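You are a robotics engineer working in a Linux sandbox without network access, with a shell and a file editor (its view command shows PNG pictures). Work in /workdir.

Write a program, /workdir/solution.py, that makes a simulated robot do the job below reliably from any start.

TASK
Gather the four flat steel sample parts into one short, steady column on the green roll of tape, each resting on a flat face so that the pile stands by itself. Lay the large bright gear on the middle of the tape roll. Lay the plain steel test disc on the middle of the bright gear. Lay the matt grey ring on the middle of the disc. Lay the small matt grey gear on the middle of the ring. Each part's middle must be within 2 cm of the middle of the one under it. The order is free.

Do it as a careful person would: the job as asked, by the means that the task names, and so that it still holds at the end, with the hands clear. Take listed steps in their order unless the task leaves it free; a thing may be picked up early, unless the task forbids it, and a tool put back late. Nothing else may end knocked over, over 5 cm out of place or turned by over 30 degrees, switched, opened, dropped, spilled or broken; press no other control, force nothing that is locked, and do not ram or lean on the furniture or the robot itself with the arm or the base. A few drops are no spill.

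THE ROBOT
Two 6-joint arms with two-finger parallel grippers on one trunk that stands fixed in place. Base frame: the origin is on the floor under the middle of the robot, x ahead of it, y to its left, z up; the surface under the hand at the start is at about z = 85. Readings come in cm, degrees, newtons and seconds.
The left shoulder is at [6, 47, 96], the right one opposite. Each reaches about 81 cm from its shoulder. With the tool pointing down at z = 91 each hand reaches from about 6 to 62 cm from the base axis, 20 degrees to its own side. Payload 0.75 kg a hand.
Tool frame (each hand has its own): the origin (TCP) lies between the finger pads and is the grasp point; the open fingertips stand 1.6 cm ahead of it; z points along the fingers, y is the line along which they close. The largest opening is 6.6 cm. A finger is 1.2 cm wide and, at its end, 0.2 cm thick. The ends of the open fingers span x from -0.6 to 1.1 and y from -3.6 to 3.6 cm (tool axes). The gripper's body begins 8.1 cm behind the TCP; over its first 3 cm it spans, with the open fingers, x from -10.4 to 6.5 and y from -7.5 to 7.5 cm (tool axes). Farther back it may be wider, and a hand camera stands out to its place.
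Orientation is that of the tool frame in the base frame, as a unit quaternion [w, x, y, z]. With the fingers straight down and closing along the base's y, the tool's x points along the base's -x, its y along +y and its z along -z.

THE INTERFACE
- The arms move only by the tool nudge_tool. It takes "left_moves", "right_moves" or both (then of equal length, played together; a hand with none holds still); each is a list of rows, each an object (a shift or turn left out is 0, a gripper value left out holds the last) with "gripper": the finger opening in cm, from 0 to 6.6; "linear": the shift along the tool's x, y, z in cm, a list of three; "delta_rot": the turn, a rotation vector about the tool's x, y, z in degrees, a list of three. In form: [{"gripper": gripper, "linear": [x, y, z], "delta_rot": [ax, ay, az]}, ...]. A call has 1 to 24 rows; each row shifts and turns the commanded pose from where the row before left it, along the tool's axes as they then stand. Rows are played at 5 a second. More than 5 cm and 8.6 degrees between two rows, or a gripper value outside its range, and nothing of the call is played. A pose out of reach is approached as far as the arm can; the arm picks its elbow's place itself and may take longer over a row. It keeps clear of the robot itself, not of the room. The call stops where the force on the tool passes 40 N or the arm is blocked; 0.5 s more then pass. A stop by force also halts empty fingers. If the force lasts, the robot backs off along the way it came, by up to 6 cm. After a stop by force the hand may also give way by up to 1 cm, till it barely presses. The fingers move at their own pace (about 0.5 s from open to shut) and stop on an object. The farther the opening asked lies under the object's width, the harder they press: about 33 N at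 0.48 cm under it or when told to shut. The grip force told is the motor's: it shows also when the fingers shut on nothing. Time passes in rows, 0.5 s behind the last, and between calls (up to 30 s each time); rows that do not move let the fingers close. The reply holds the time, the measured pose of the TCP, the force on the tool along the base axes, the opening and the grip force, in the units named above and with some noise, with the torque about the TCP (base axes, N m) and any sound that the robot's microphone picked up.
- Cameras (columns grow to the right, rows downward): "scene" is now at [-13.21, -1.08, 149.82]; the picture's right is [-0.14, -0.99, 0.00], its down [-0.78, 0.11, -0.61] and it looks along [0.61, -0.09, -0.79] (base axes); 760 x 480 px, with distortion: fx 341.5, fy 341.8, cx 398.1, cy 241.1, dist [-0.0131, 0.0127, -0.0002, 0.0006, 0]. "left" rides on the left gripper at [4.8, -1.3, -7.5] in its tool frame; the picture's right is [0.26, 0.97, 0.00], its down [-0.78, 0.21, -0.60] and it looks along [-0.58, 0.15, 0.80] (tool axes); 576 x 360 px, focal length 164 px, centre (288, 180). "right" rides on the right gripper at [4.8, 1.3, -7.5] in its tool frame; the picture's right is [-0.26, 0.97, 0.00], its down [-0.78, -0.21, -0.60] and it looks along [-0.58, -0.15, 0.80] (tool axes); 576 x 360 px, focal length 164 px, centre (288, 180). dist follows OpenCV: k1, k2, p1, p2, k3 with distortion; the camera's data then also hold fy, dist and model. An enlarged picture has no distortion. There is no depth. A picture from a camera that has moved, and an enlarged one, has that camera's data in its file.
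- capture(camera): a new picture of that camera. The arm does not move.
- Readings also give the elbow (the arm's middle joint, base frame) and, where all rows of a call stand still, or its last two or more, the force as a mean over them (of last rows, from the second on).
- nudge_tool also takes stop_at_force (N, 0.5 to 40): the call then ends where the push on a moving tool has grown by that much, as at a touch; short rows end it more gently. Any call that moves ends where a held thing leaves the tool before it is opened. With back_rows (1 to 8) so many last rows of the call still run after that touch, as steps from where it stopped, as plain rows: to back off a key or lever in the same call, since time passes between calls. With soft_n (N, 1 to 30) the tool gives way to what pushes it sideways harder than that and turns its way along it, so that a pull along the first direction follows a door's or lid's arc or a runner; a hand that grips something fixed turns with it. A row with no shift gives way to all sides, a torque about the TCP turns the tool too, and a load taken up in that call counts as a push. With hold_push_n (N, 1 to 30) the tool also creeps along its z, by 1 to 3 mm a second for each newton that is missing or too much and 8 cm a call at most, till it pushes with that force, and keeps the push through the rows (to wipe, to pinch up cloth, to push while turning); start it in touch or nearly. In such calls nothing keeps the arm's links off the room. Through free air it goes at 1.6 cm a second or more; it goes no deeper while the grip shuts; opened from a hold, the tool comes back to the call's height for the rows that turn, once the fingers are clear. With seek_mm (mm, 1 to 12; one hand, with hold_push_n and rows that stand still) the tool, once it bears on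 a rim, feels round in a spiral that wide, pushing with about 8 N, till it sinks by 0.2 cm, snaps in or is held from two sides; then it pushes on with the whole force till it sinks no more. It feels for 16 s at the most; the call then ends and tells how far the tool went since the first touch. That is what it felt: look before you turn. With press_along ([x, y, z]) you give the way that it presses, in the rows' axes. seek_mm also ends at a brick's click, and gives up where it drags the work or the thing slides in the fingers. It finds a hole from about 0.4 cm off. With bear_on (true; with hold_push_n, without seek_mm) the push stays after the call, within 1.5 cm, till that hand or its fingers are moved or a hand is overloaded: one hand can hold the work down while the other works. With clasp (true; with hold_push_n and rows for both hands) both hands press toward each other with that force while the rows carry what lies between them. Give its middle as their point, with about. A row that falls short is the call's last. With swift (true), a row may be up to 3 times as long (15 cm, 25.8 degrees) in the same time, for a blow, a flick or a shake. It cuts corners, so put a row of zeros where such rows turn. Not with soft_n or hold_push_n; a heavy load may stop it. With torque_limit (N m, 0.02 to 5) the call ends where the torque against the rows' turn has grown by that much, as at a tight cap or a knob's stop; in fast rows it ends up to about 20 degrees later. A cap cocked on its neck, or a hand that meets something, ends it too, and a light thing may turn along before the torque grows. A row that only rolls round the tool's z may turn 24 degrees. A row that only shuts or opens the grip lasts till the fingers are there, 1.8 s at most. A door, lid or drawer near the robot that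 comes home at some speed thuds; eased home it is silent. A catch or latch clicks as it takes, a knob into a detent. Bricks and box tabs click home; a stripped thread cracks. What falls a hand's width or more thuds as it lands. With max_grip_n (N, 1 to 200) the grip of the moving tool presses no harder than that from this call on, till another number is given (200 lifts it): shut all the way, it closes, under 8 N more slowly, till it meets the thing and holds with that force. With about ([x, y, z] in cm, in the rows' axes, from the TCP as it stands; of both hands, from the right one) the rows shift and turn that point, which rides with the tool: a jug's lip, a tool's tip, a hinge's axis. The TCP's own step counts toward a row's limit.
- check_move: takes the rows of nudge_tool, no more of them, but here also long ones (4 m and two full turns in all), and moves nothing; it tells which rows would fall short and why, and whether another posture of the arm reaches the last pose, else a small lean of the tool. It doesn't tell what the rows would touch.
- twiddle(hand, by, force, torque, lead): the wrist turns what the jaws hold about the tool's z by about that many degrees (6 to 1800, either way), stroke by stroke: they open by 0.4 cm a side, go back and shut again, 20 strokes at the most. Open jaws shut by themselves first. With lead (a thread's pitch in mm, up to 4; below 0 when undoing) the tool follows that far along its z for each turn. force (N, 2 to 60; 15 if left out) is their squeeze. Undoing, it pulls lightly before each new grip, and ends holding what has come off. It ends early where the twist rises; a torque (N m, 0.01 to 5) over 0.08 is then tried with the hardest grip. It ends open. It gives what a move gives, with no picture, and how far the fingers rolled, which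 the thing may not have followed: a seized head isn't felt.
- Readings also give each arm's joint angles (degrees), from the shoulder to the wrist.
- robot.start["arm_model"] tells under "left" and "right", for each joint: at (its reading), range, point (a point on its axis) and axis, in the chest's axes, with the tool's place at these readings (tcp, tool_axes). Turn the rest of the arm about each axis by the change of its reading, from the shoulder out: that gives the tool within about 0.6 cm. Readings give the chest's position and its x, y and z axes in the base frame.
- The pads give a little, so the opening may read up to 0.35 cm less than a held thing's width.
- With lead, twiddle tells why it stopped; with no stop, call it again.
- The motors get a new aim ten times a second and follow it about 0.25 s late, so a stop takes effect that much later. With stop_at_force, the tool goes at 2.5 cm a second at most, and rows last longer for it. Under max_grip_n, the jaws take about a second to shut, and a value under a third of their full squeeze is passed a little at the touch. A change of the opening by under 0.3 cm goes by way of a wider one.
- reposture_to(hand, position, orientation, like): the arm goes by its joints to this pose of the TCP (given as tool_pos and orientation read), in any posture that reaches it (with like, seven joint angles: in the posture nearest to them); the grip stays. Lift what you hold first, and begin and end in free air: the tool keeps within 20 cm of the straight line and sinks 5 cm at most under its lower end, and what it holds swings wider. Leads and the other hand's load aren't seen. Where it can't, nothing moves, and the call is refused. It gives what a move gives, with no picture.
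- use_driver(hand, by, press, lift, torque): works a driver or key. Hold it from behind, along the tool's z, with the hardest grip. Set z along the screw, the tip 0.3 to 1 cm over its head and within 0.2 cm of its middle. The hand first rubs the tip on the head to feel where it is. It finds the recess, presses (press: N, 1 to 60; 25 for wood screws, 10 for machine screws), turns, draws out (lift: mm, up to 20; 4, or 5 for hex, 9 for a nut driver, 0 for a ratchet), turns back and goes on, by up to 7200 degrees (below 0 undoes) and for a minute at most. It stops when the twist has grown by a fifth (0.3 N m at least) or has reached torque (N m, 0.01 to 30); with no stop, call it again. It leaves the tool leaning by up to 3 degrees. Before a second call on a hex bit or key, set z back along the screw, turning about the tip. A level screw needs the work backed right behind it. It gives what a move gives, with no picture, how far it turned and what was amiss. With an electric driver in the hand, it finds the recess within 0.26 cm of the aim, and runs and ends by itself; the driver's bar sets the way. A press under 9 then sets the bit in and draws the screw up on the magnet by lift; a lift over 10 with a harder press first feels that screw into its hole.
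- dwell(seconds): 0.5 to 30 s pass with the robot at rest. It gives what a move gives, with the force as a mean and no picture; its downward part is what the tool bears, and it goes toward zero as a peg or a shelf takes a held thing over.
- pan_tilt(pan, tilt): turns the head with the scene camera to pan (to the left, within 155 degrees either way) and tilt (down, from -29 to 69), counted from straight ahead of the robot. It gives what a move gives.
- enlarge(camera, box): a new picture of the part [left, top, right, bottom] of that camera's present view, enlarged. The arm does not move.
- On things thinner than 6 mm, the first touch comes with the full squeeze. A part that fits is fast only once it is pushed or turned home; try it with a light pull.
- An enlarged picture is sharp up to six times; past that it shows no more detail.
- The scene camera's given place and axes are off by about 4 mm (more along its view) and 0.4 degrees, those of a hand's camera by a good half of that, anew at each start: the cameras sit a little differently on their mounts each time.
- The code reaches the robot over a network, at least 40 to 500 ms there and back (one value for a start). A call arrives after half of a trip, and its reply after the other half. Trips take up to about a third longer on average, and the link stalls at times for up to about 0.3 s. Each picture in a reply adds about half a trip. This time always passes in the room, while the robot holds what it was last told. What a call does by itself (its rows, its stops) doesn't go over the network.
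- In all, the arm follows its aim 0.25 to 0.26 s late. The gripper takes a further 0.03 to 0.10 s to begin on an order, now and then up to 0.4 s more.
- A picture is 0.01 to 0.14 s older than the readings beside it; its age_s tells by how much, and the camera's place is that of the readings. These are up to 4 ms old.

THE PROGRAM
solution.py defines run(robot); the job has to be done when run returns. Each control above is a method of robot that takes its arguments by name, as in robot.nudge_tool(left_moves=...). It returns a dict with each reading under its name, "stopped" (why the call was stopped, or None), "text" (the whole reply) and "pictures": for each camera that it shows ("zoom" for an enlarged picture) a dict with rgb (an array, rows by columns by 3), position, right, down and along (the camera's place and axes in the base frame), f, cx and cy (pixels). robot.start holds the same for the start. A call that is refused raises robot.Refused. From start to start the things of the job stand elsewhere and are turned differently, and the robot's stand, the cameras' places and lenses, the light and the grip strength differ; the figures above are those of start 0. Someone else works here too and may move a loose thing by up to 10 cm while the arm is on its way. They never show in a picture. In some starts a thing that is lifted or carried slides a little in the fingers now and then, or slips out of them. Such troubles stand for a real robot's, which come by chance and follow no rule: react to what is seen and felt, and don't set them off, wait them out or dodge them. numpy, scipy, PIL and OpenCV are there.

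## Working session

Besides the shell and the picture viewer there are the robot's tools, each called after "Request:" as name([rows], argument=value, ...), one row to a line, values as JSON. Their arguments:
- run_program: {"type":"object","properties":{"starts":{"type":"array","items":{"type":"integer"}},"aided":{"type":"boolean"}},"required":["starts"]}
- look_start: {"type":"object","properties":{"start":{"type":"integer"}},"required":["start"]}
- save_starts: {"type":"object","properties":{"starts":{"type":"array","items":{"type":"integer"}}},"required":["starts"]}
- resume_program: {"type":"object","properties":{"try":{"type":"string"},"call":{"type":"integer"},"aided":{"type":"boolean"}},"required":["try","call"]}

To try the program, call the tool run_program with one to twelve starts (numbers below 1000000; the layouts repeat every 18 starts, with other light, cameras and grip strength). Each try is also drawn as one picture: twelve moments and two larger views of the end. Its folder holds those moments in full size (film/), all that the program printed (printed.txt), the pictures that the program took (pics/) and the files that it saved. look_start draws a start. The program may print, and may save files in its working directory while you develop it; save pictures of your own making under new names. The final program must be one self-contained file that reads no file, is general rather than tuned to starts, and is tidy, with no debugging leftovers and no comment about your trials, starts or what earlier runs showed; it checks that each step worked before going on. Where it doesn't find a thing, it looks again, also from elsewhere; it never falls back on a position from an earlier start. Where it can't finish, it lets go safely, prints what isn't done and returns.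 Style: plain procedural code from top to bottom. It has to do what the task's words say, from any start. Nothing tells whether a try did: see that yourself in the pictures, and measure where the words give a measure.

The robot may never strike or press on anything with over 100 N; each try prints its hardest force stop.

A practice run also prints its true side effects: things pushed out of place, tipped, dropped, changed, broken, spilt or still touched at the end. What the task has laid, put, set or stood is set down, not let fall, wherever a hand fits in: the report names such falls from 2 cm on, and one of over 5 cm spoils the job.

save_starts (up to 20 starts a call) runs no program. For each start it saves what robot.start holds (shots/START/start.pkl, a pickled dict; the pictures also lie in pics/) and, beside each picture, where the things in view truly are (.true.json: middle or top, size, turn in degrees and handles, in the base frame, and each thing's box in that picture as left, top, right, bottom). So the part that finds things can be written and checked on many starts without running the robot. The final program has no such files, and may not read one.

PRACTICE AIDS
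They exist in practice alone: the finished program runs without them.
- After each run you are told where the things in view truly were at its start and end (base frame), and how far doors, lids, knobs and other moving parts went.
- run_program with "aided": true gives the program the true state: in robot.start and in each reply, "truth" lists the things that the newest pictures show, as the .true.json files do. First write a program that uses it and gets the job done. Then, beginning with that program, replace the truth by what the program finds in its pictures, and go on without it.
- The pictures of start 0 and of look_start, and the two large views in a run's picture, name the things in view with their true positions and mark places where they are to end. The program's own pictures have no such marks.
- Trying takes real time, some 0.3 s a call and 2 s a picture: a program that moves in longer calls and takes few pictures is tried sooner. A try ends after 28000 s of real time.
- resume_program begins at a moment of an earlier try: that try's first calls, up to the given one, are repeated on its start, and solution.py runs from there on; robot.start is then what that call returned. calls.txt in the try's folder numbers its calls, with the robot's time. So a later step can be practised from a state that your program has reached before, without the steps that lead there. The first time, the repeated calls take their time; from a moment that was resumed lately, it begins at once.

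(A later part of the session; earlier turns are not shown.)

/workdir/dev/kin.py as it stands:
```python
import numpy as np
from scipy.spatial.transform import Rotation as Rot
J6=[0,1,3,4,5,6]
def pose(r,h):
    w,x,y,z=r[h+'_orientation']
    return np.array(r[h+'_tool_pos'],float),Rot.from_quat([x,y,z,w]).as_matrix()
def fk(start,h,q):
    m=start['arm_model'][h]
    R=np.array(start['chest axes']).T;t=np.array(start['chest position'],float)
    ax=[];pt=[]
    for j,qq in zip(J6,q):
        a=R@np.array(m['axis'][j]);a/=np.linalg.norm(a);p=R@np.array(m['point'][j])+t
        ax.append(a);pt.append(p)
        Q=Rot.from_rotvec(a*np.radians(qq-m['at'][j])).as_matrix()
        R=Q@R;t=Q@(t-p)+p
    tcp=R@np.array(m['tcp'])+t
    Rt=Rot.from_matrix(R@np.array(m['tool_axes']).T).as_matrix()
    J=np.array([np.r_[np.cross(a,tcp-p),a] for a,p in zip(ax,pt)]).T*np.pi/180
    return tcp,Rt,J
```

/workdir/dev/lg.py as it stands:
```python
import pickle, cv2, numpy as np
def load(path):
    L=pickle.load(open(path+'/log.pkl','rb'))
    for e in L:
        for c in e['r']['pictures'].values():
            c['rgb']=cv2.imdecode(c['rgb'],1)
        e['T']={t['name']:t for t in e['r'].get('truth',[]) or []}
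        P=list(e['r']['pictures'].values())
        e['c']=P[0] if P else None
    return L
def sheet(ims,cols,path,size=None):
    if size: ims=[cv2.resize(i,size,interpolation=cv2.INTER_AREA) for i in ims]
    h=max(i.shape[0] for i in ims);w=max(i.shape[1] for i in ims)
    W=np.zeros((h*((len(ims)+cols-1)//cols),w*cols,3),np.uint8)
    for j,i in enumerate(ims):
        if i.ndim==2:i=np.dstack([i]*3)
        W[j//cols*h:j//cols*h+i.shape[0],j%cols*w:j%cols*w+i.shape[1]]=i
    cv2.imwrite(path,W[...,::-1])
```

View /workdir/pics/a.png

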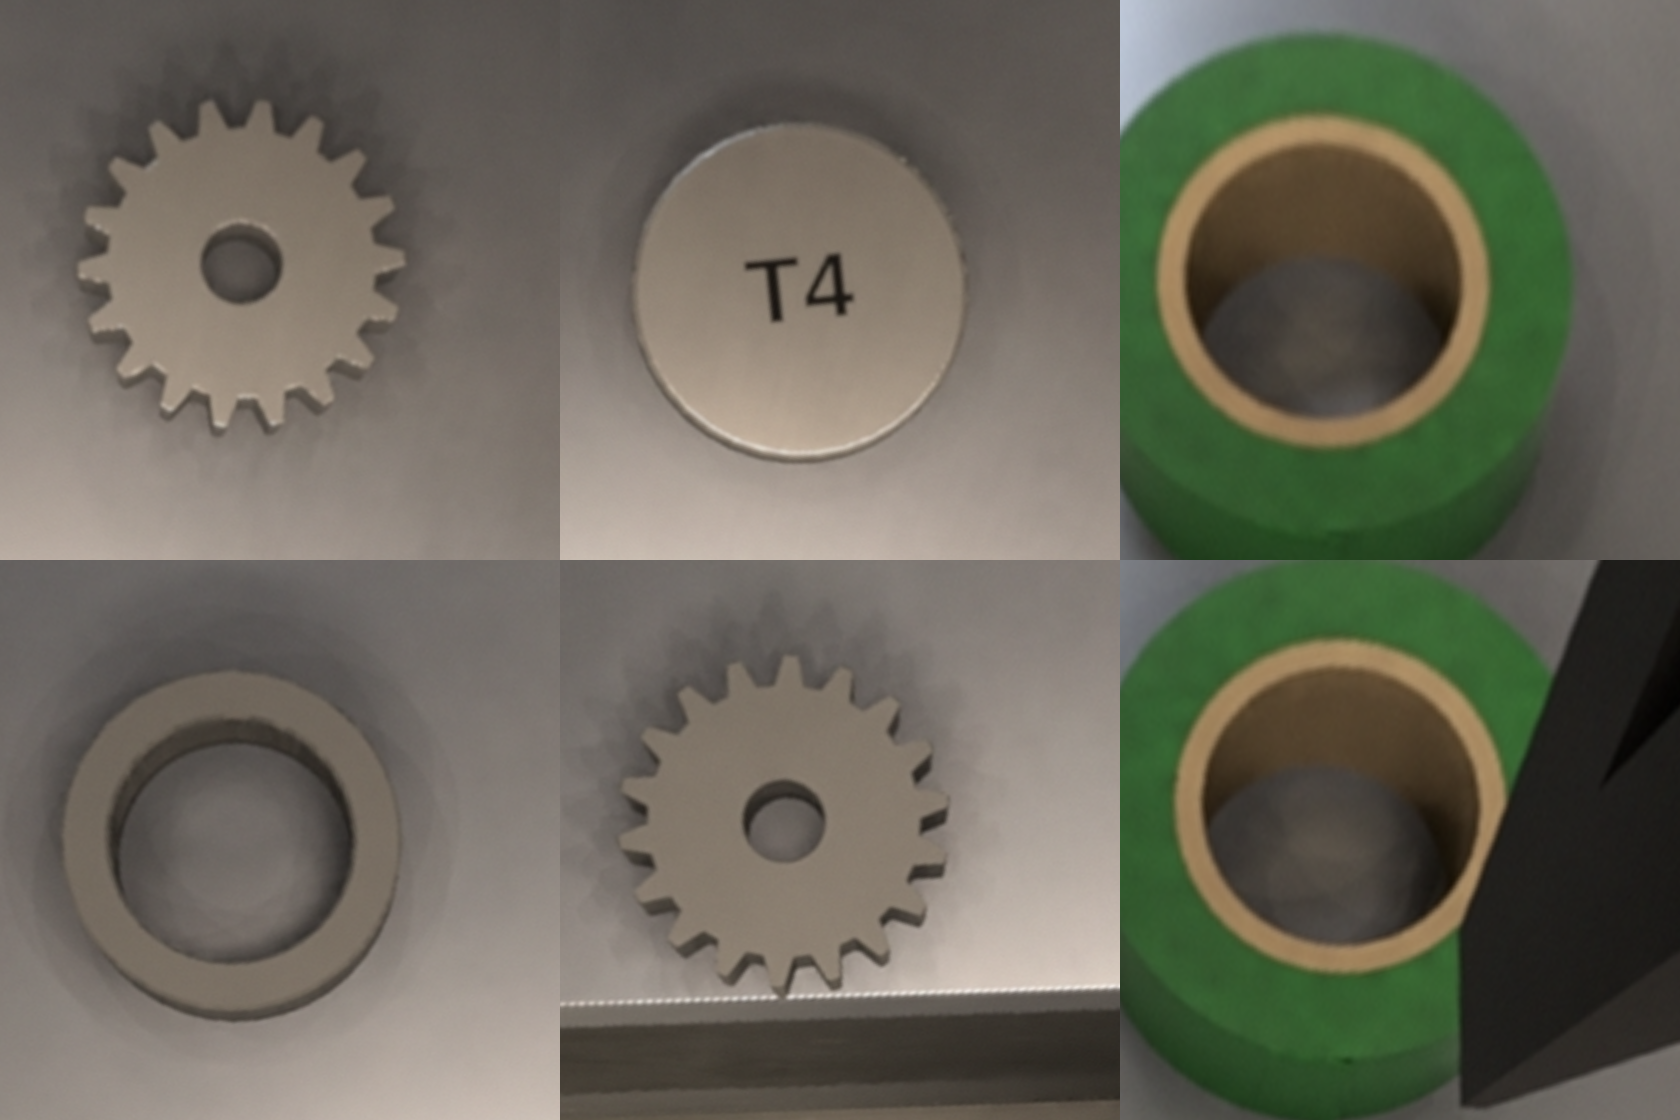

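```bash
cd /workdir/dev; cat > vis.py <<'EOF'
import itertools
import cv2
import numpy as np
from scipy import fft
from scipy.spatial.transform import Rotation

UP = np.array([0.0, 0.0, 1.0])
TEETH = 18
SHAPES = {
    "tape": dict(radius=3.1, height=1.9, circles=(3.1, 2.07, 1.73)),
    "gear": dict(radius=2.05, height=1.0, circles=(0.5,)),
    "ring": dict(radius=2.1, height=1.2, circles=(2.08, 1.55)),
    "disc": dict(radius=2.08, height=0.5, circles=(2.05,)),
}
TOOTH = [(-10.0, 1.68), (-6.0, 1.68), (-2.0, 2.05), (2.0, 2.05), (6.0, 1.68), (10.0, 1.68)]
GRID = 16


def unit(v):
    return v / np.linalg.norm(v, axis=-1, keepdims=True)


def turn(vector):
    return Rotation.from_rotvec(vector, degrees=True).as_matrix()


def turn_of(matrix):
    return Rotation.from_matrix(matrix).as_rotvec(degrees=True)


def spoke(degrees):
    a = np.radians(degrees)
    return np.stack([np.cos(a), np.sin(a), np.zeros_like(a)], -1)


def project(cam, points):
    d = points - cam["position"]
    scale = cam["f"] / np.maximum(d @ cam["along"], 0.1)
    return np.stack([cam["cx"] + scale * (d @ cam["right"]), cam["cy"] + scale * (d @ cam["down"])], -1)


def sample(image, uv):
    uv = (uv - 0.5).astype(np.float32)
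    return cv2.remap(image, uv[..., 0], uv[..., 1], cv2.INTER_LINEAR, borderMode=cv2.BORDER_REPLICATE)


def in_picture(cam, uv, margin=3):
    rows, columns = cam["rgb"].shape[:2]
    return np.all((uv > margin) & (uv < (columns - margin, rows - margin)), axis=-1)


def log_image(cam, blur):
    return np.log(cv2.GaussianBlur(cam["rgb"].astype(np.float32), (0, 0), blur) + 25)


def outline(shape, eye):
    """Points and tangents of the edges that show from eye; origin in the middle of the top face."""
    size = SHAPES[shape]
    points, tangents = [], []
    for radius in size["circles"]:
        angles = np.linspace(0, 360, int(36 * radius) + 12, endpoint=False)
        points.append(radius * spoke(angles))
        tangents.append(spoke(angles + 90))
    if shape == "gear":
        angles = np.arange(TEETH) * 360 / TEETH
        for (a0, r0), (a1, r1) in zip(TOOTH, TOOTH[1:]):
            start, end = r0 * spoke(angles + a0), r1 * spoke(angles + a1)
            for share in (0.3, 0.5, 0.7) if r0 != r1 else (0.5,):
                points.append(start + share * (end - start))
                tangents.append(unit(end - start))
    else:
        angles = np.degrees(np.arctan2(eye[1], eye[0])) + np.linspace(-60, 60, 24)
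        points.append(size["radius"] * spoke(angles) - size["height"] * UP)
        tangents.append(spoke(angles + 90))
    return np.vstack(points), np.vstack(tangents)


def edge_field(cam, middle, axes, half):
    """Edge directions, as doubled angles, of the picture laid flat on a plane."""
    nx, ny = (fft.next_fast_len(int(2 * h * GRID)) for h in half)
    x, y = np.meshgrid((np.arange(nx) - nx // 2) / GRID, (np.arange(ny) - ny // 2) / GRID, indexing="ij")
    places = middle + x[..., None] * axes[:, 0] + y[..., None] * axes[:, 1]
    uv = project(cam, places)
    per_cm = cam["f"] / np.linalg.norm(middle - cam["position"])
    flat = sample(log_image(cam, max(0.6, 0.45 * per_cm / GRID)), uv)
    gx, gy = np.gradient(flat, axis=(0, 1))
    field = ((gx + 1j * gy) ** 2).mean(-1) * in_picture(cam, uv)
    return (field / (np.abs(field) + 0.02 ** 2)).astype(np.complex64), places


def match(spectrum, points, tangents):
    stamp = np.zeros(spectrum.shape, np.complex64)
    cells = np.round(points * GRID).astype(int) % spectrum.shape
    tangents = unit(tangents)
    np.add.at(stamp, (cells[:, 0], cells[:, 1]), -(tangents[:, 0] + 1j * tangents[:, 1]) ** 2)
    return fft.ifft2(spectrum * np.conj(fft.fft2(stamp))).real / len(points)


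def search(cam, shape, middle, axes, reach, loose):
    eye = cam["position"]
    half = reach + SHAPES[shape]["radius"] + 2
    field, places = edge_field(cam, middle, axes, (half, half))
    spectrum = fft.fft2(field)
    near = np.linalg.norm(places - middle, axis=-1) <= reach
    points, tangents = outline(shape, (eye - middle) @ axes)
    tilts, scales = ((-4, 0, 4), (0.94, 1, 1.06)) if loose else ((0,), (1,))
    spins = np.arange(5) * 360 / TEETH / 5 if shape == "gear" else (0,)
    found = []
    for tx, ty, scale, spin in itertools.product(tilts, tilts, scales, spins):
        lie = axes @ turn([tx, ty, 0]) @ turn([0, 0, spin])
        rays = (scale * (middle - eye) + np.stack([points, points + 0.01 * tangents]) @ lie.T) @ axes
        home = (middle - eye) @ axes
        flat = (rays * home[2] / rays[..., 2:] - home)[..., :2]
        score = match(spectrum, flat[0], flat[1] - flat[0]) * near
        best = np.unravel_index(score.argmax(), score.shape)
        found.append((score[best], eye + scale * (places[best] - eye), lie))
    return sorted(found, key=lambda item: -item[0])


def refine(cam, points, tangents, middle, axes, freedom, spans=(0.16, 0.12, 0.08, 0.06, 0.05), debug=None):
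    """Pull an outline onto the picture's edges; freedom is the expected error of the six pose values."""
    image = log_image(cam, 0.9)
    per_cm = cam["f"] / ((middle - cam["position"]) @ cam["along"])
    total = np.zeros(6)
    for span in spans:
        width = max(span * per_cm, 1.5)
        arms = points @ axes.T
        uv = project(cam, middle + arms)
        normal = unit(project(cam, middle + arms + 0.01 * tangents @ axes.T) - uv)[:, ::-1] * (1, -1)
        offsets = np.arange(-int(4 * width), int(4 * width) + 1) / 2
        profile = sample(image, uv[:, None] + offsets[None, :, None] * normal[:, None])
        slope = np.sqrt((np.gradient(profile, 0.5, axis=1) ** 2).mean(-1))
        left, mid, right = slope[:, :-2], slope[:, 1:-1], slope[:, 2:]
        merit = np.sqrt(mid) * (mid >= left) * (mid > right) * np.exp(-0.5 * (offsets[1:-1] / width) ** 2)
        pick = np.arange(len(uv)), merit.argmax(1)
        miss = offsets[1:-1][pick[1]] + 0.25 * (left[pick] - right[pick]) / np.minimum(left[pick] - 2 * mid[pick] + right[pick], -1e-6)
        trust = mid[pick] ** 2 / (mid[pick] ** 2 + 0.012 ** 2) * (merit[pick] > 0) * in_picture(cam, uv)
        shift = np.stack([((project(cam, middle + arms + 0.01 * e) - uv) * normal).sum(1) / 0.01 for e in np.eye(3)], 1)
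        jacobian = np.hstack([shift, np.radians(np.cross(arms, shift))])
        prior = np.diag(1 / np.square(freedom))
        step = np.zeros(6)
        for _ in range(6):
            weight = trust / (1 + ((miss - jacobian @ step) / (0.5 * width)) ** 2) ** 2
            step = np.linalg.solve(jacobian.T * weight @ jacobian / 4 + prior, jacobian.T @ (weight * miss) / 4 - prior @ total)
        total += step
        middle, axes = middle + step[:3], turn(step[3:]) @ axes
    if debug is not None:
        debug.update(res=(miss - jacobian @ step), w=weight, uv=uv + miss[:, None] * normal, shift=shift)
    return weight.mean(), middle, axes


def locate(cam, shape, middle, axes, reach, loose, debug=None):
    freedom = (2, 2, 2, 8, 8, 8) if loose else (2, 2, 0.001, 0.01, 0.01, 8)
    fits = []
    for s, place, lie in search(cam, shape, middle, axes, reach, loose)[:5]:
        points, tangents = outline(shape, (cam["position"] - place) @ lie)
        d = dict(s=s)
        fits.append(refine(cam, points, tangents, place, lie, freedom, debug=d) + (d,))
    best = max(fits, key=lambda fit: fit[0])
    if debug is not None: debug.update(best[3])
    return best[:3]
EOF
cat > t1.py <<'EOF'
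from lg import *
from vis import *
from kin import pose,J6
import time
np.set_printoptions(linewidth=200,suppress=True)
SH={'bright gear':'gear','matt gear':'gear','test disc':'disc','matt ring':'ring','insulating tape':'tape'}
def draw(c,shape,m,A):
    im=c['rgb'].copy()
    P,_=outline(shape,(c['position']-m)@A)
    for u,v in project(c,m+P@A.T): cv2.circle(im,(int((u-.5)*16),int((v-.5)*16)),10,(255,0,0),-1,cv2.LINE_AA,4)
    return im
if __name__=='__main__':
  ims=[];RES={}
  for s in (0,1,3,5,10):
    L=load(f'../runs/003_start{s}')
    for e in L:
        if e['tag']=='go':g=e
        if e['tag']=='zoom' and e['n'] in e['T']:
            t=e['T'][e['n']];m0=np.array(t['centre'][:2]+[t['foot_top_z'][1]]);c=e['c']
            if not in_picture(c,project(c,m0),60):continue
            t0=time.time();d={}
            q,m,A=locate(c,SH[e['n']],m0,np.eye(3),3,True,d)
            print(s,e['h'],e['n'][:10],e['dz'],'s %.2f q %.2f'%(d['s'],q),(m-m0).round(2),np.degrees(A[:2,2]).round(1),np.array(g['r'][e['h']+'_joint angles'])[J6].round(),'%.2fs'%(time.time()-t0))
            if s==5: ims.append(draw(c,SH[e['n']],m,A))
            if q>.6:
                ray=c['along']+(d['uv'][:,:1]-c['cx'])/c['f']*c['right']+(d['uv'][:,1:]-c['cy'])/c['f']*c['down']
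                P,_=outline(SH[e['n']],(c['position']-m)@A)
                o=(c['position']-m)@A;ray=ray@A;X=o+ray*((P[:,2]-o[2])/ray[:,2])[:,None]
                RES.setdefault(e['n'],[]).append((P,X,d['w']))
  sheet(ims[:15],3,'../pics/a.png')
  for n,v in RES.items():
    P,X,w=[np.concatenate(a) for a in zip(*v)]
    r=np.hypot(P[:,0],P[:,1]).round(2)+100*P[:,2];rx=np.hypot(X[:,0],X[:,1]);a=np.abs((np.degrees(np.arctan2(X[:,1],X[:,0]))+10)%20-10)
    print(n,[(float(k),np.percentile(rx[r==k],[25,50,75]).round(3).tolist(),round(float(np.median(a[r==k])),2),round(float(w[r==k].mean()),2)) for k in np.unique(r)])
EOF
python3 t1.py
```

```text
0 right bright gea 14 s 0.81 q 0.74 [ 0.05  0.21 -0.28] [ 0.6 -1.6] [27. 26. 65.  1. 89. 28.] 0.12s
0 right bright gea 7 s 0.79 q 0.73 [ 0.13 -0.04 -0.3 ] [ 0.3 -1.4] [27. 27. 76.  1. 77. 28.] 0.11s
0 right bright gea 3.5 s 0.77 q 0.73 [ 0.15 -0.12 -0.29] [ 0.4 -1.7] [27. 29. 79.  0. 72. 28.] 0.11s
0 right test disc 14 s 0.82 q 0.76 [-0.13  0.08 -0.22] [ 0.  -2.9] [49. 26. 67.  0. 88. 49.] 0.05s
0 right test disc 7 s 0.82 q 0.78 [-0.01 -0.09 -0.17] [ 1.5 -0.5] [49. 26. 77.  0. 76. 49.] 0.05s
0 right insulating 14 s 0.89 q 0.81 [ 0.08 -0.   -0.43] [ 1.4 -1.4] [ 47.  44.  35.   0. 103.  48.] 0.06s
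0 right insulating 7 s 0.80 q 0.73 [ 0.18 -0.22 -0.4 ] [ 1.3 -1.2] [47. 42. 52.  0. 88. 47.] 0.06s
0 right insulating 3.5 s 0.75 q 0.73 [ 0.24 -0.3  -0.37] [ 1.2 -1.2] [47. 42. 57.  0. 82. 47.] 0.06s
0 left matt ring 14 s 0.86 q 0.50 [-0.37 -0.27 -0.26] [-0.8 -1.1] [ 45.  -2. 102.   0.  79.  44.] 0.05s
0 left matt ring 7 s 0.84 q 0.52 [-0.2  -0.18 -0.23] [-1.1  1.6] [ 45.   2. 111.   0.  66.  44.] 0.06s
0 left matt ring 3.5 s 0.87 q 0.47 [-0.14 -0.17 -0.18] [-1.4  2.6] [ 45.   5. 115.   0.  59.  45.] 0.05s
0 left matt gear 14 s 0.79 q 0.73 [-0.36 -0.19 -0.11] [ 0.6 -0.4] [51. 11. 86.  0. 82. 51.] 0.12s
0 left matt gear 7 s 0.80 q 0.78 [-0.24 -0.22 -0.02] [1.2 0.1] [51. 14. 95.  0. 70. 51.] 0.11s
0 left matt gear 3.5 s 0.78 q 0.75 [-0.18 -0.2  -0.05] [0.9 0.8] [51. 16. 99.  0. 64. 51.] 0.11s
0 left insulating 14 s 0.31 q 0.34 [-0.27 -0.07 -0.03] [0.7 0.5] [ 52.  43.  36.   0. 102.  52.] 0.06s
0 left insulating 7 s 0.13 q 0.13 [ 0.84 -3.55 -0.81] [ 0.1 -0.4] [52. 41. 53.  0. 88. 52.] 0.06s
0 left insulating 3.5 s 0.18 q 0.17 [-0.78 -0.63  0.8 ] [-1.7  0.6] [52. 41. 58.  0. 82. 52.] 0.06s
1 right bright gea 14 s 0.88 q 0.78 [1.09 0.33 0.03] [-5.8  0.3] [30. 13. 83.  1. 83. 30.] 0.10s
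1 right bright gea 7 s 0.87 q 0.79 [0.47 0.48 0.06] [-5.4  0.7] [30. 16. 92.  1. 71. 30.] 0.10s
1 right bright gea 3.5 s 0.63 q 0.80 [0.19 0.53 0.09] [-5.1  0.5] [30. 19. 95.  1. 65. 30.] 0.10s
1 right test disc 14 s 0.81 q 0.73 [0.76 0.99 0.05] [-10.7   1.3] [42. 40. 44.  0. 97. 43.] 0.04s
1 right test disc 7 s 0.82 q 0.81 [0.16 0.93 0.27] [-3.3  0.1] [42. 40. 58.  0. 84. 43.] 0.04s
1 right test disc 3.5 s 0.80 q 0.77 [-0.03  0.92  0.24] [-3.   0.3] [42. 40. 62.  0. 78. 43.] 0.04s
1 right insulating 14 s 0.83 q 0.73 [-0.24  0.1  -1.87] [-1.7  1.6] [ 43.  44.  35.   0. 103.  44.] 0.06s
1 right insulating 7 s 0.64 q 0.64 [0.03 0.98 0.15] [-4.5 -0.5] [43. 42. 53.  0. 87. 44.] 0.06s
1 right insulating 3.5 s 0.56 q 0.54 [-0.24  0.98  0.18] [-4.4 -0.5] [44. 42. 57.  0. 82. 44.] 0.06s
1 left matt ring 14 s 0.88 q 0.51 [-0.26 -0.32 -0.14] [0.7 1.3] [36. 20. 72.  1. 87. 36.] 0.05s
1 left matt ring 7 s 0.85 q 0.53 [-0.26 -0.28 -0.05] [-1.5  1.6] [36. 23. 82.  0. 75. 36.] 0.05s
1 left matt ring 3.5 s 0.87 q 0.52 [-0.2  -0.27 -0.07] [-1.4  1.3] [36. 25. 86.  0. 69. 36.] 0.05s
1 left matt gear 14 s 0.65 q 0.70 [-0.34 -0.24 -0.03] [0.4 0.1] [59. 27. 63.  0. 90. 59.] 0.11s
1 left matt gear 7 s 0.82 q 0.78 [-0.27 -0.25  0.04] [0.5 0. ] [59. 28. 74.  0. 78. 59.] 0.11s
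1 left matt gear 3.5 s 0.75 q 0.76 [-0.25 -0.26  0.08] [0.2 0.2] [59. 30. 78.  0. 72. 59.] 0.11s
1 left insulating 14 s 0.94 q 0.80 [-0.05  0.23  0.01] [0.6 0.2] [ 55.  44.  35.   0. 103.  56.] 0.05s
1 left insulating 7 s 0.68 q 0.82 [0.01 0.24 0.03] [0.5 0.2] [55. 42. 52.  0. 88. 56.] 0.05s
1 left insulating 3.5 s 0.72 q 0.82 [0.03 0.27 0.02] [0.5 0.2] [55. 42. 57.  0. 82. 56.] 0.05s
3 right bright gea 14 s 0.65 q 0.78 [-0.78 -1.27 -0.32] [2.2 0.7] [36. 12. 85.  0. 83. 36.] 0.10s
3 right bright gea 7 s 0.60 q 0.78 [-0.37 -1.12 -0.25] [3.1 0.9] [36. 15. 94.  0. 70. 36.] 0.11s
3 right bright gea 3.5 s 0.58 q 0.75 [-0.15 -1.05 -0.28] [3.  1.6] [36. 18. 98.  0. 64. 36.] 0.11s
3 right test disc 14 s 0.90 q 0.78 [-0.72 -1.38  0.  ] [3.9 1.6] [40. 30. 60.  0. 91. 39.] 0.04s
3 right test disc 7 s 0.85 q 0.79 [-0.34 -1.18 -0.05] [4.5 1.5] [40. 31. 70.  0. 78. 39.] 0.04s
3 right test disc 3.5 s 0.80 q 0.63 [-0.14 -1.11 -0.08] [4.5 1.4] [40. 32. 74.  0. 73. 39.] 0.05s
3 right insulating 14 s 0.59 q 0.53 [ 0.05 -1.4  -0.48] [3.1 1.1] [ 42.  41.  38.   0. 101.  41.] 0.05s
3 right insulating 7 s 0.28 q 0.32 [ 0.17 -1.48 -0.68] [2.5 2. ] [42. 39. 54.  0. 87. 41.] 0.05s
3 right insulating 3.5 s 0.17 q 0.18 [-0.42 -2.12 -0.77] [-0.7 -3.8] [42. 40. 58.  0. 81. 41.] 0.05s
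3 left matt ring 14 s 0.87 q 0.54 [-0.    0.31 -0.03] [-0.4  1. ] [42. 10. 87.  0. 82. 42.] 0.04s
3 left matt ring 7 s 0.89 q 0.51 [-0.13  0.28  0.05] [-2.3  0.4] [42. 13. 96.  0. 70. 42.] 0.05s
3 left matt ring 3.5 s 0.82 q 0.47 [-0.13  0.21  0.11] [-2.2 -1.1] [42. 16. 99.  0. 64. 42.] 0.05s
3 left matt gear 14 s 0.70 q 0.75 [0.12 0.28 0.15] [-0.4 -0.8] [ 49.  43.  39.   0. 100.  49.] 0.11s
3 left matt gear 7 s 0.75 q 0.76 [0.05 0.27 0.19] [-0.4 -0.6] [49. 41. 54.  0. 86. 49.] 0.11s
3 left matt gear 3.5 s 0.68 q 0.74 [0.01 0.25 0.22] [-0.4 -0.7] [49. 41. 60.  0. 80. 49.] 0.11s
3 left insulating 14 s 0.46 q 0.49 [0.53 0.87 0.21] [-0.5 -0.4] [ 49.  44.  36.   0. 102.  49.] 0.05s
3 left insulating 7 s 0.46 q 0.49 [0.38 0.82 0.3 ] [-0.3 -0.2] [49. 42. 52.  0. 88. 49.] 0.06s
3 left insulating 3.5 s 0.45 q 0.47 [0.42 0.78 0.22] [-0.6 -0.5] [49. 42. 56.  0. 82. 49.] 0.05s
5 right bright gea 14 s 0.90 q 0.66 [0.19 0.5  0.18] [-1.4 -1.4] [38. 11. 86.  0. 82. 38.] 0.10s
5 right bright gea 7 s 0.88 q 0.66 [0.18 0.32 0.18] [-1.1 -1.3] [38. 14. 94.  0. 70. 38.] 0.10s
5 right bright gea 3.5 s 0.78 q 0.67 [0.15 0.24 0.19] [-0.6 -1.6] [38. 17. 98.  0. 64. 38.] 0.10s
5 right test disc 14 s 0.87 q 0.61 [-0.12  0.53 -0.03] [-9.9  0.7] [62. 32. 57.  0. 92. 62.] 0.04s
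5 right test disc 7 s 0.83 q 0.75 [-0.14  0.4   0.39] [ 0.  -1.2] [62. 32. 68.  0. 79. 62.] 0.04s
5 right test disc 3.5 s 0.83 q 0.73 [-0.13  0.32  0.38] [ 0.7 -1.3] [62. 33. 72.  0. 74. 62.] 0.04s
5 right insulating 14 s 0.85 q 0.74 [-0.05  0.98  0.08] [ 0.2 -1.5] [ 57.  44.  35.  -0. 103.  57.] 0.05s
5 right insulating 7 s 0.78 q 0.74 [-0.02  0.79  0.14] [ 0.1 -1.6] [57. 41. 53. -0. 88. 57.] 0.05s
5 right insulating 3.5 s 0.91 q 0.75 [-0.    0.73  0.15] [ 0.1 -1.6] [57. 42. 58. -0. 82. 57.] 0.05s
5 left matt ring 14 s 0.90 q 0.55 [-0.02  0.64  0.16] [0.3 0.5] [40.  3. 96.  0. 80. 40.] 0.05s
5 left matt ring 7 s 0.85 q 0.52 [-0.02  0.47  0.26] [-1.9 -0. ] [ 40.   7. 105.   0.  67.  40.] 0.05s
5 left matt ring 3.5 s 0.79 q 0.48 [0.01 0.41 0.33] [-1.5  1.5] [ 40.  10. 108.   0.  61.  40.] 0.05s
5 left matt gear 14 s 0.60 q 0.68 [0.17 0.7  0.31] [-0.8 -3. ] [59. 10. 88. -0. 82. 59.] 0.11s
5 left matt gear 7 s 0.71 q 0.76 [0.14 0.54 0.38] [-0.4 -1.4] [59. 13. 97. -0. 69. 59.] 0.11s
5 left matt gear 3.5 s 0.65 q 0.73 [0.14 0.48 0.4 ] [-0.1 -1. ] [ 59.  16. 100.  -0.  63.  59.] 0.11s
5 left insulating 14 s 0.79 q 0.68 [0.31 0.8  0.2 ] [ 0.  -1.3] [ 54.  44.  36.  -0. 103.  53.] 0.05s
5 left insulating 7 s 0.78 q 0.65 [0.35 0.65 0.22] [ 0.1 -1.3] [54. 42. 52. -0. 88. 53.] 0.06s
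5 left insulating 3.5 s 0.68 q 0.62 [0.33 0.6  0.24] [ 0.1 -1.2] [53. 42. 57. -0. 82. 53.] 0.05s
10 right bright gea 14 s 0.90 q 0.70 [ 0.42 -0.21  0.1 ] [-3.4  1.8] [46. 39. 45.  0. 97. 46.] 0.11s
10 right bright gea 7 s 0.91 q 0.67 [ 0.23 -0.04  0.12] [-2.6  2.2] [46. 39. 58.  0. 84. 46.] 0.11s
10 right bright gea 3.5 s 0.82 q 0.71 [ 0.12 -0.02  0.16] [-2.2  2. ] [46. 39. 62.  0. 78. 46.] 0.11s
10 right test disc 14 s 0.87 q 0.71 [ 0.65 -0.26 -0.16] [-11.3   2.2] [54. 13. 86.  0. 81. 54.] 0.04s
10 right test disc 7 s 0.88 q 0.76 [ 0.34 -0.08  0.24] [-2.9  0.2] [54. 15. 95.  0. 69. 54.] 0.04s
10 right test disc 3.5 s 0.84 q 0.75 [0.18 0.01 0.29] [-1.2  1.9] [54. 18. 98. -0. 63. 54.] 0.04s
10 right insulating 14 s 0.77 q 0.64 [0.38 0.02 0.05] [-1.7  1.7] [ 51.  43.  36.   0. 102.  51.] 0.05s
10 right insulating 7 s 0.75 q 0.74 [0.07 0.79 0.25] [-2.2  2. ] [51. 42. 52.  0. 88. 51.] 0.05s
10 right insulating 3.5 s 0.88 q 0.74 [0.28 0.33 0.44] [-2.2  1.9] [51. 41. 58.  0. 82. 51.] 0.05s
10 left matt ring 14 s 0.87 q 0.52 [-0.42 -0.42 -0.14] [-1.  -1.3] [ 36.  -2. 103.   0.  79.  36.] 0.05s
10 left matt ring 7 s 0.88 q 0.53 [-0.31 -0.21 -0.05] [-1.3  0.4] [ 36.   2. 112.   0.  66.  36.] 0.05s
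10 left matt ring 3.5 s 0.88 q 0.49 [-0.25 -0.09  0.03] [-1.6  3.3] [ 36.   5. 115.   0.  59.  36.] 0.05s
10 left matt gear 14 s 0.70 q 0.77 [-0.34 -0.28 -0.04] [-0.1  0.1] [46. 39. 46.  0. 97. 46.] 0.11s
10 left matt gear 7 s 0.77 q 0.76 [-0.27 -0.14  0.04] [1.  0.9] [46. 38. 60.  0. 84. 46.] 0.11s
10 left matt gear 3.5 s 0.68 q 0.77 [-0.23 -0.1   0.04] [0.6 1. ] [46. 38. 64.  0. 78. 46.] 0.11s
10 left insulating 14 s 0.50 q 0.46 [-0.67 -0.52  0.16] [0.7 0.8] [ 47.  44.  35.   0. 103.  47.] 0.06s
10 left insulating 7 s 0.13 q 0.15 [0.02 2.97 0.94] [-3.4  3. ] [47. 42. 52.  0. 88. 47.] 0.05s
10 left insulating 3.5 s 0.16 q 0.14 [-0.66  3.07  0.38] [-2.2  1.6] [47. 42. 57.  0. 82. 47.] 0.05s
bright gear [(0.5, [0.491, 0.496, 0.501], 4.09, 0.83), (1.68, [1.671, 1.675, 1.679], 8.0, 0.84), (1.79, [1.792, 1.794, 1.796], 4.93, 0.69), (1.86, [1.866, 1.868, 1.869], 4.11, 0.67), (1.94, [1.94, 1.942, 1.943], 3.34, 0.66), (2.05, [2.032, 2.038, 2.044], 0.03, 0.68)]
test disc [(-47.92, [2.069, 2.076, 2.083], 5.03, 0.66), (2.05, [2.045, 2.05, 2.058], 4.99, 0.76)]
insulating tape [(-186.9, [3.097, 3.103, 3.111], 5.0, 0.79), (1.73, [1.713, 1.722, 1.729], 4.9, 0.76), (2.07, [2.057, 2.066, 2.076], 5.07, 0.72), (3.1, [3.097, 3.104, 3.114], 4.89, 0.7)]
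matt gear [(0.5, [0.501, 0.504, 0.508], 4.09, 0.85), (1.68, [1.671, 1.675, 1.679], 8.0, 0.83), (1.79, [1.791, 1.792, 1.794], 4.88, 0.74), (1.86, [1.864, 1.866, 1.868], 4.02, 0.75), (1.94, [1.938, 1.94, 1.941], 3.2, 0.75), (2.05, [2.024, 2.031, 2.04], 0.04, 0.43)]
```

View /workdir/pics/a.png

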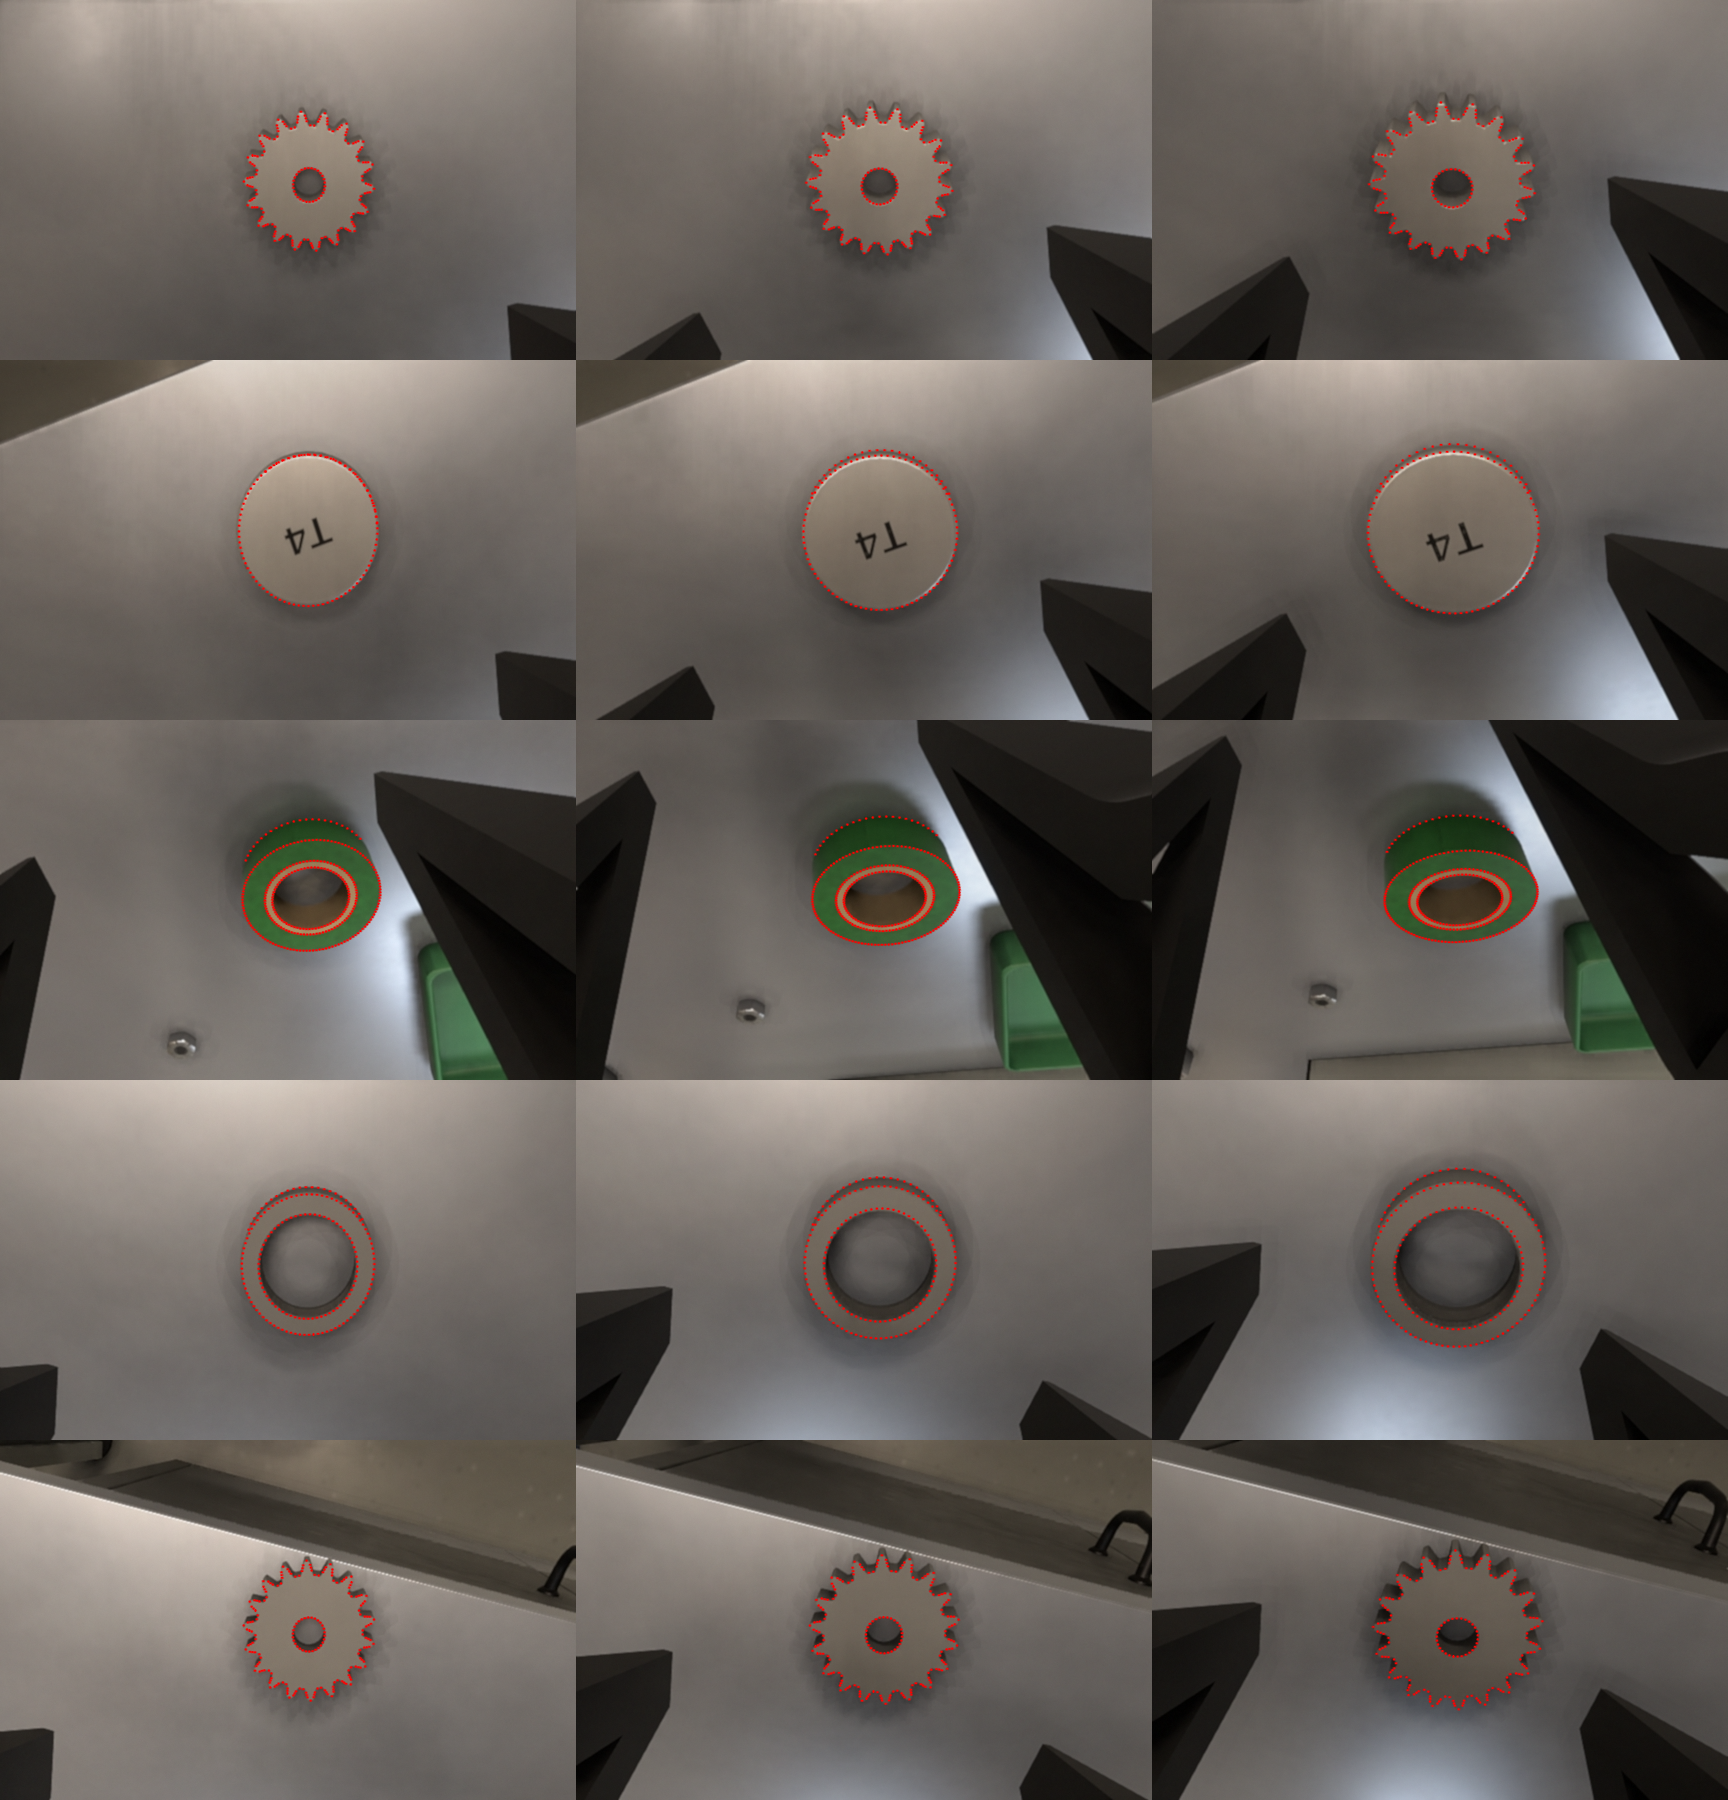

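```bash
cd /workdir/dev; sed -i 's/circles=(2.08, 1.55)/circles=(2.09, 1.51)/' vis.py; python3 t1.py | grep ring; cat > t2.py <<'EOF'
from lg import *
from vis import *
from kin import pose
np.set_printoptions(linewidth=200,suppress=True)
ims=[]
for s in (0,3,5):
    L=load(f'../runs/003_start{s}')
    for e in L:
        if e['tag']=='go':g=e
        if e['tag']=='finger' and e['g']>6:
            h=e['h'];p,R=pose(g['r'],h);c=e['c'];w=g['r'][h+'_gripper_width']
            print(s,h,w,((c['position']-p)@R).round(2),(c['along']@R).round(3),(c['right']@R).round(3))
            for sg in(-1,1):
                x,z=np.meshgrid(np.arange(-200,200)/100,np.arange(-200,250)/100)
                P=p+np.stack([x,sg*w/2+0*x,z],-1)@R.T
                im=np.clip(sample(c['rgb'],project(c,P))*1.8,0,255).astype(np.uint8)
                im[::50,::4]=(255,255,0);im[::4,::50]=(255,255,0);im[200]=im[:,200]=(255,0,0)
                ims.append(im)
sheet(ims,4,'../pics/a.png')
EOF
python3 t2.py
```

```text
0 left matt ring 14 s 0.86 q 0.70 [-0.36 -0.26 -0.27] [-0.6 -0.5] [ 45.  -2. 102.   0.  79.  44.] 0.06s
0 left matt ring 7 s 0.86 q 0.76 [-0.19 -0.19 -0.24] [-0.8  0.7] [ 45.   2. 111.   0.  66.  44.] 0.06s
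0 left matt ring 3.5 s 0.90 q 0.69 [-0.13 -0.2  -0.19] [-1.2  1.3] [ 45.   5. 115.   0.  59.  45.] 0.06s
1 left matt ring 14 s 0.83 q 0.70 [-0.3  -0.34 -0.05] [-0.6 -0.8] [36. 20. 72.  1. 87. 36.] 0.05s
1 left matt ring 7 s 0.86 q 0.72 [-0.25 -0.29 -0.05] [-1.  1.] [36. 23. 82.  0. 75. 36.] 0.05s
1 left matt ring 3.5 s 0.87 q 0.71 [-0.2  -0.28 -0.04] [-1.5  1. ] [36. 25. 86.  0. 69. 36.] 0.05s
3 left matt ring 14 s 0.83 q 0.68 [-0.04  0.28  0.04] [-1.8 -1.4] [42. 10. 87.  0. 82. 42.] 0.05s
3 left matt ring 7 s 0.89 q 0.78 [-0.12  0.27  0.04] [-2.  -0.6] [42. 13. 96.  0. 70. 42.] 0.05s
3 left matt ring 3.5 s 0.86 q 0.74 [-0.12  0.22  0.1 ] [-1.9 -0.5] [42. 16. 99.  0. 64. 42.] 0.05s
5 left matt ring 14 s 0.88 q 0.72 [-0.05  0.62  0.2 ] [-1.3 -1.4] [40.  3. 96.  0. 80. 40.] 0.05s
5 left matt ring 7 s 0.86 q 0.76 [-0.01  0.47  0.25] [-1.5 -0.1] [ 40.   7. 105.   0.  67.  40.] 0.05s
5 left matt ring 3.5 s 0.84 q 0.71 [0.02 0.39 0.28] [-1.5 -0.4] [ 40.  10. 108.   0.  61.  40.] 0.05s
10 left matt ring 14 s 0.85 q 0.69 [-0.42 -0.41 -0.13] [-0.6 -0.5] [ 36.  -2. 103.   0.  79.  36.] 0.05s
10 left matt ring 7 s 0.85 q 0.77 [-0.3  -0.21 -0.07] [-1.2  1.4] [ 36.   2. 112.   0.  66.  36.] 0.05s
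10 left matt ring 3.5 s 0.85 q 0.72 [-0.24 -0.11 -0.02] [-1.2  0.9] [ 36.   5. 115.   0.  59.  36.] 0.05s
matt ring [(-117.9, [2.097, 2.101, 2.108], 5.1, 0.77), (1.51, [1.506, 1.512, 1.519], 5.41, 0.78), (2.09, [2.079, 2.088, 2.096], 4.85, 0.67)]
0 right 6.6 [ 4.81  1.15 -7.41] [-0.578 -0.153  0.802] [-0.257  0.967 -0.001]
0 left 6.57 [ 4.85 -1.12 -7.35] [-0.576  0.153  0.803] [ 0.256  0.967 -0.001]
3 right 6.61 [ 4.72  1.21 -7.48] [-0.577 -0.153  0.802] [-0.256  0.967 -0.001]
3 left 6.52 [ 4.89 -1.25 -7.38] [-0.577  0.155  0.802] [ 0.257  0.966 -0.002]
5 right 6.59 [ 4.82  1.23 -7.46] [-0.577 -0.153  0.803] [-0.255  0.967  0.001]
5 left 6.59 [ 4.79 -1.16 -7.39] [-0.576  0.151  0.803] [0.257 0.966 0.002]
```

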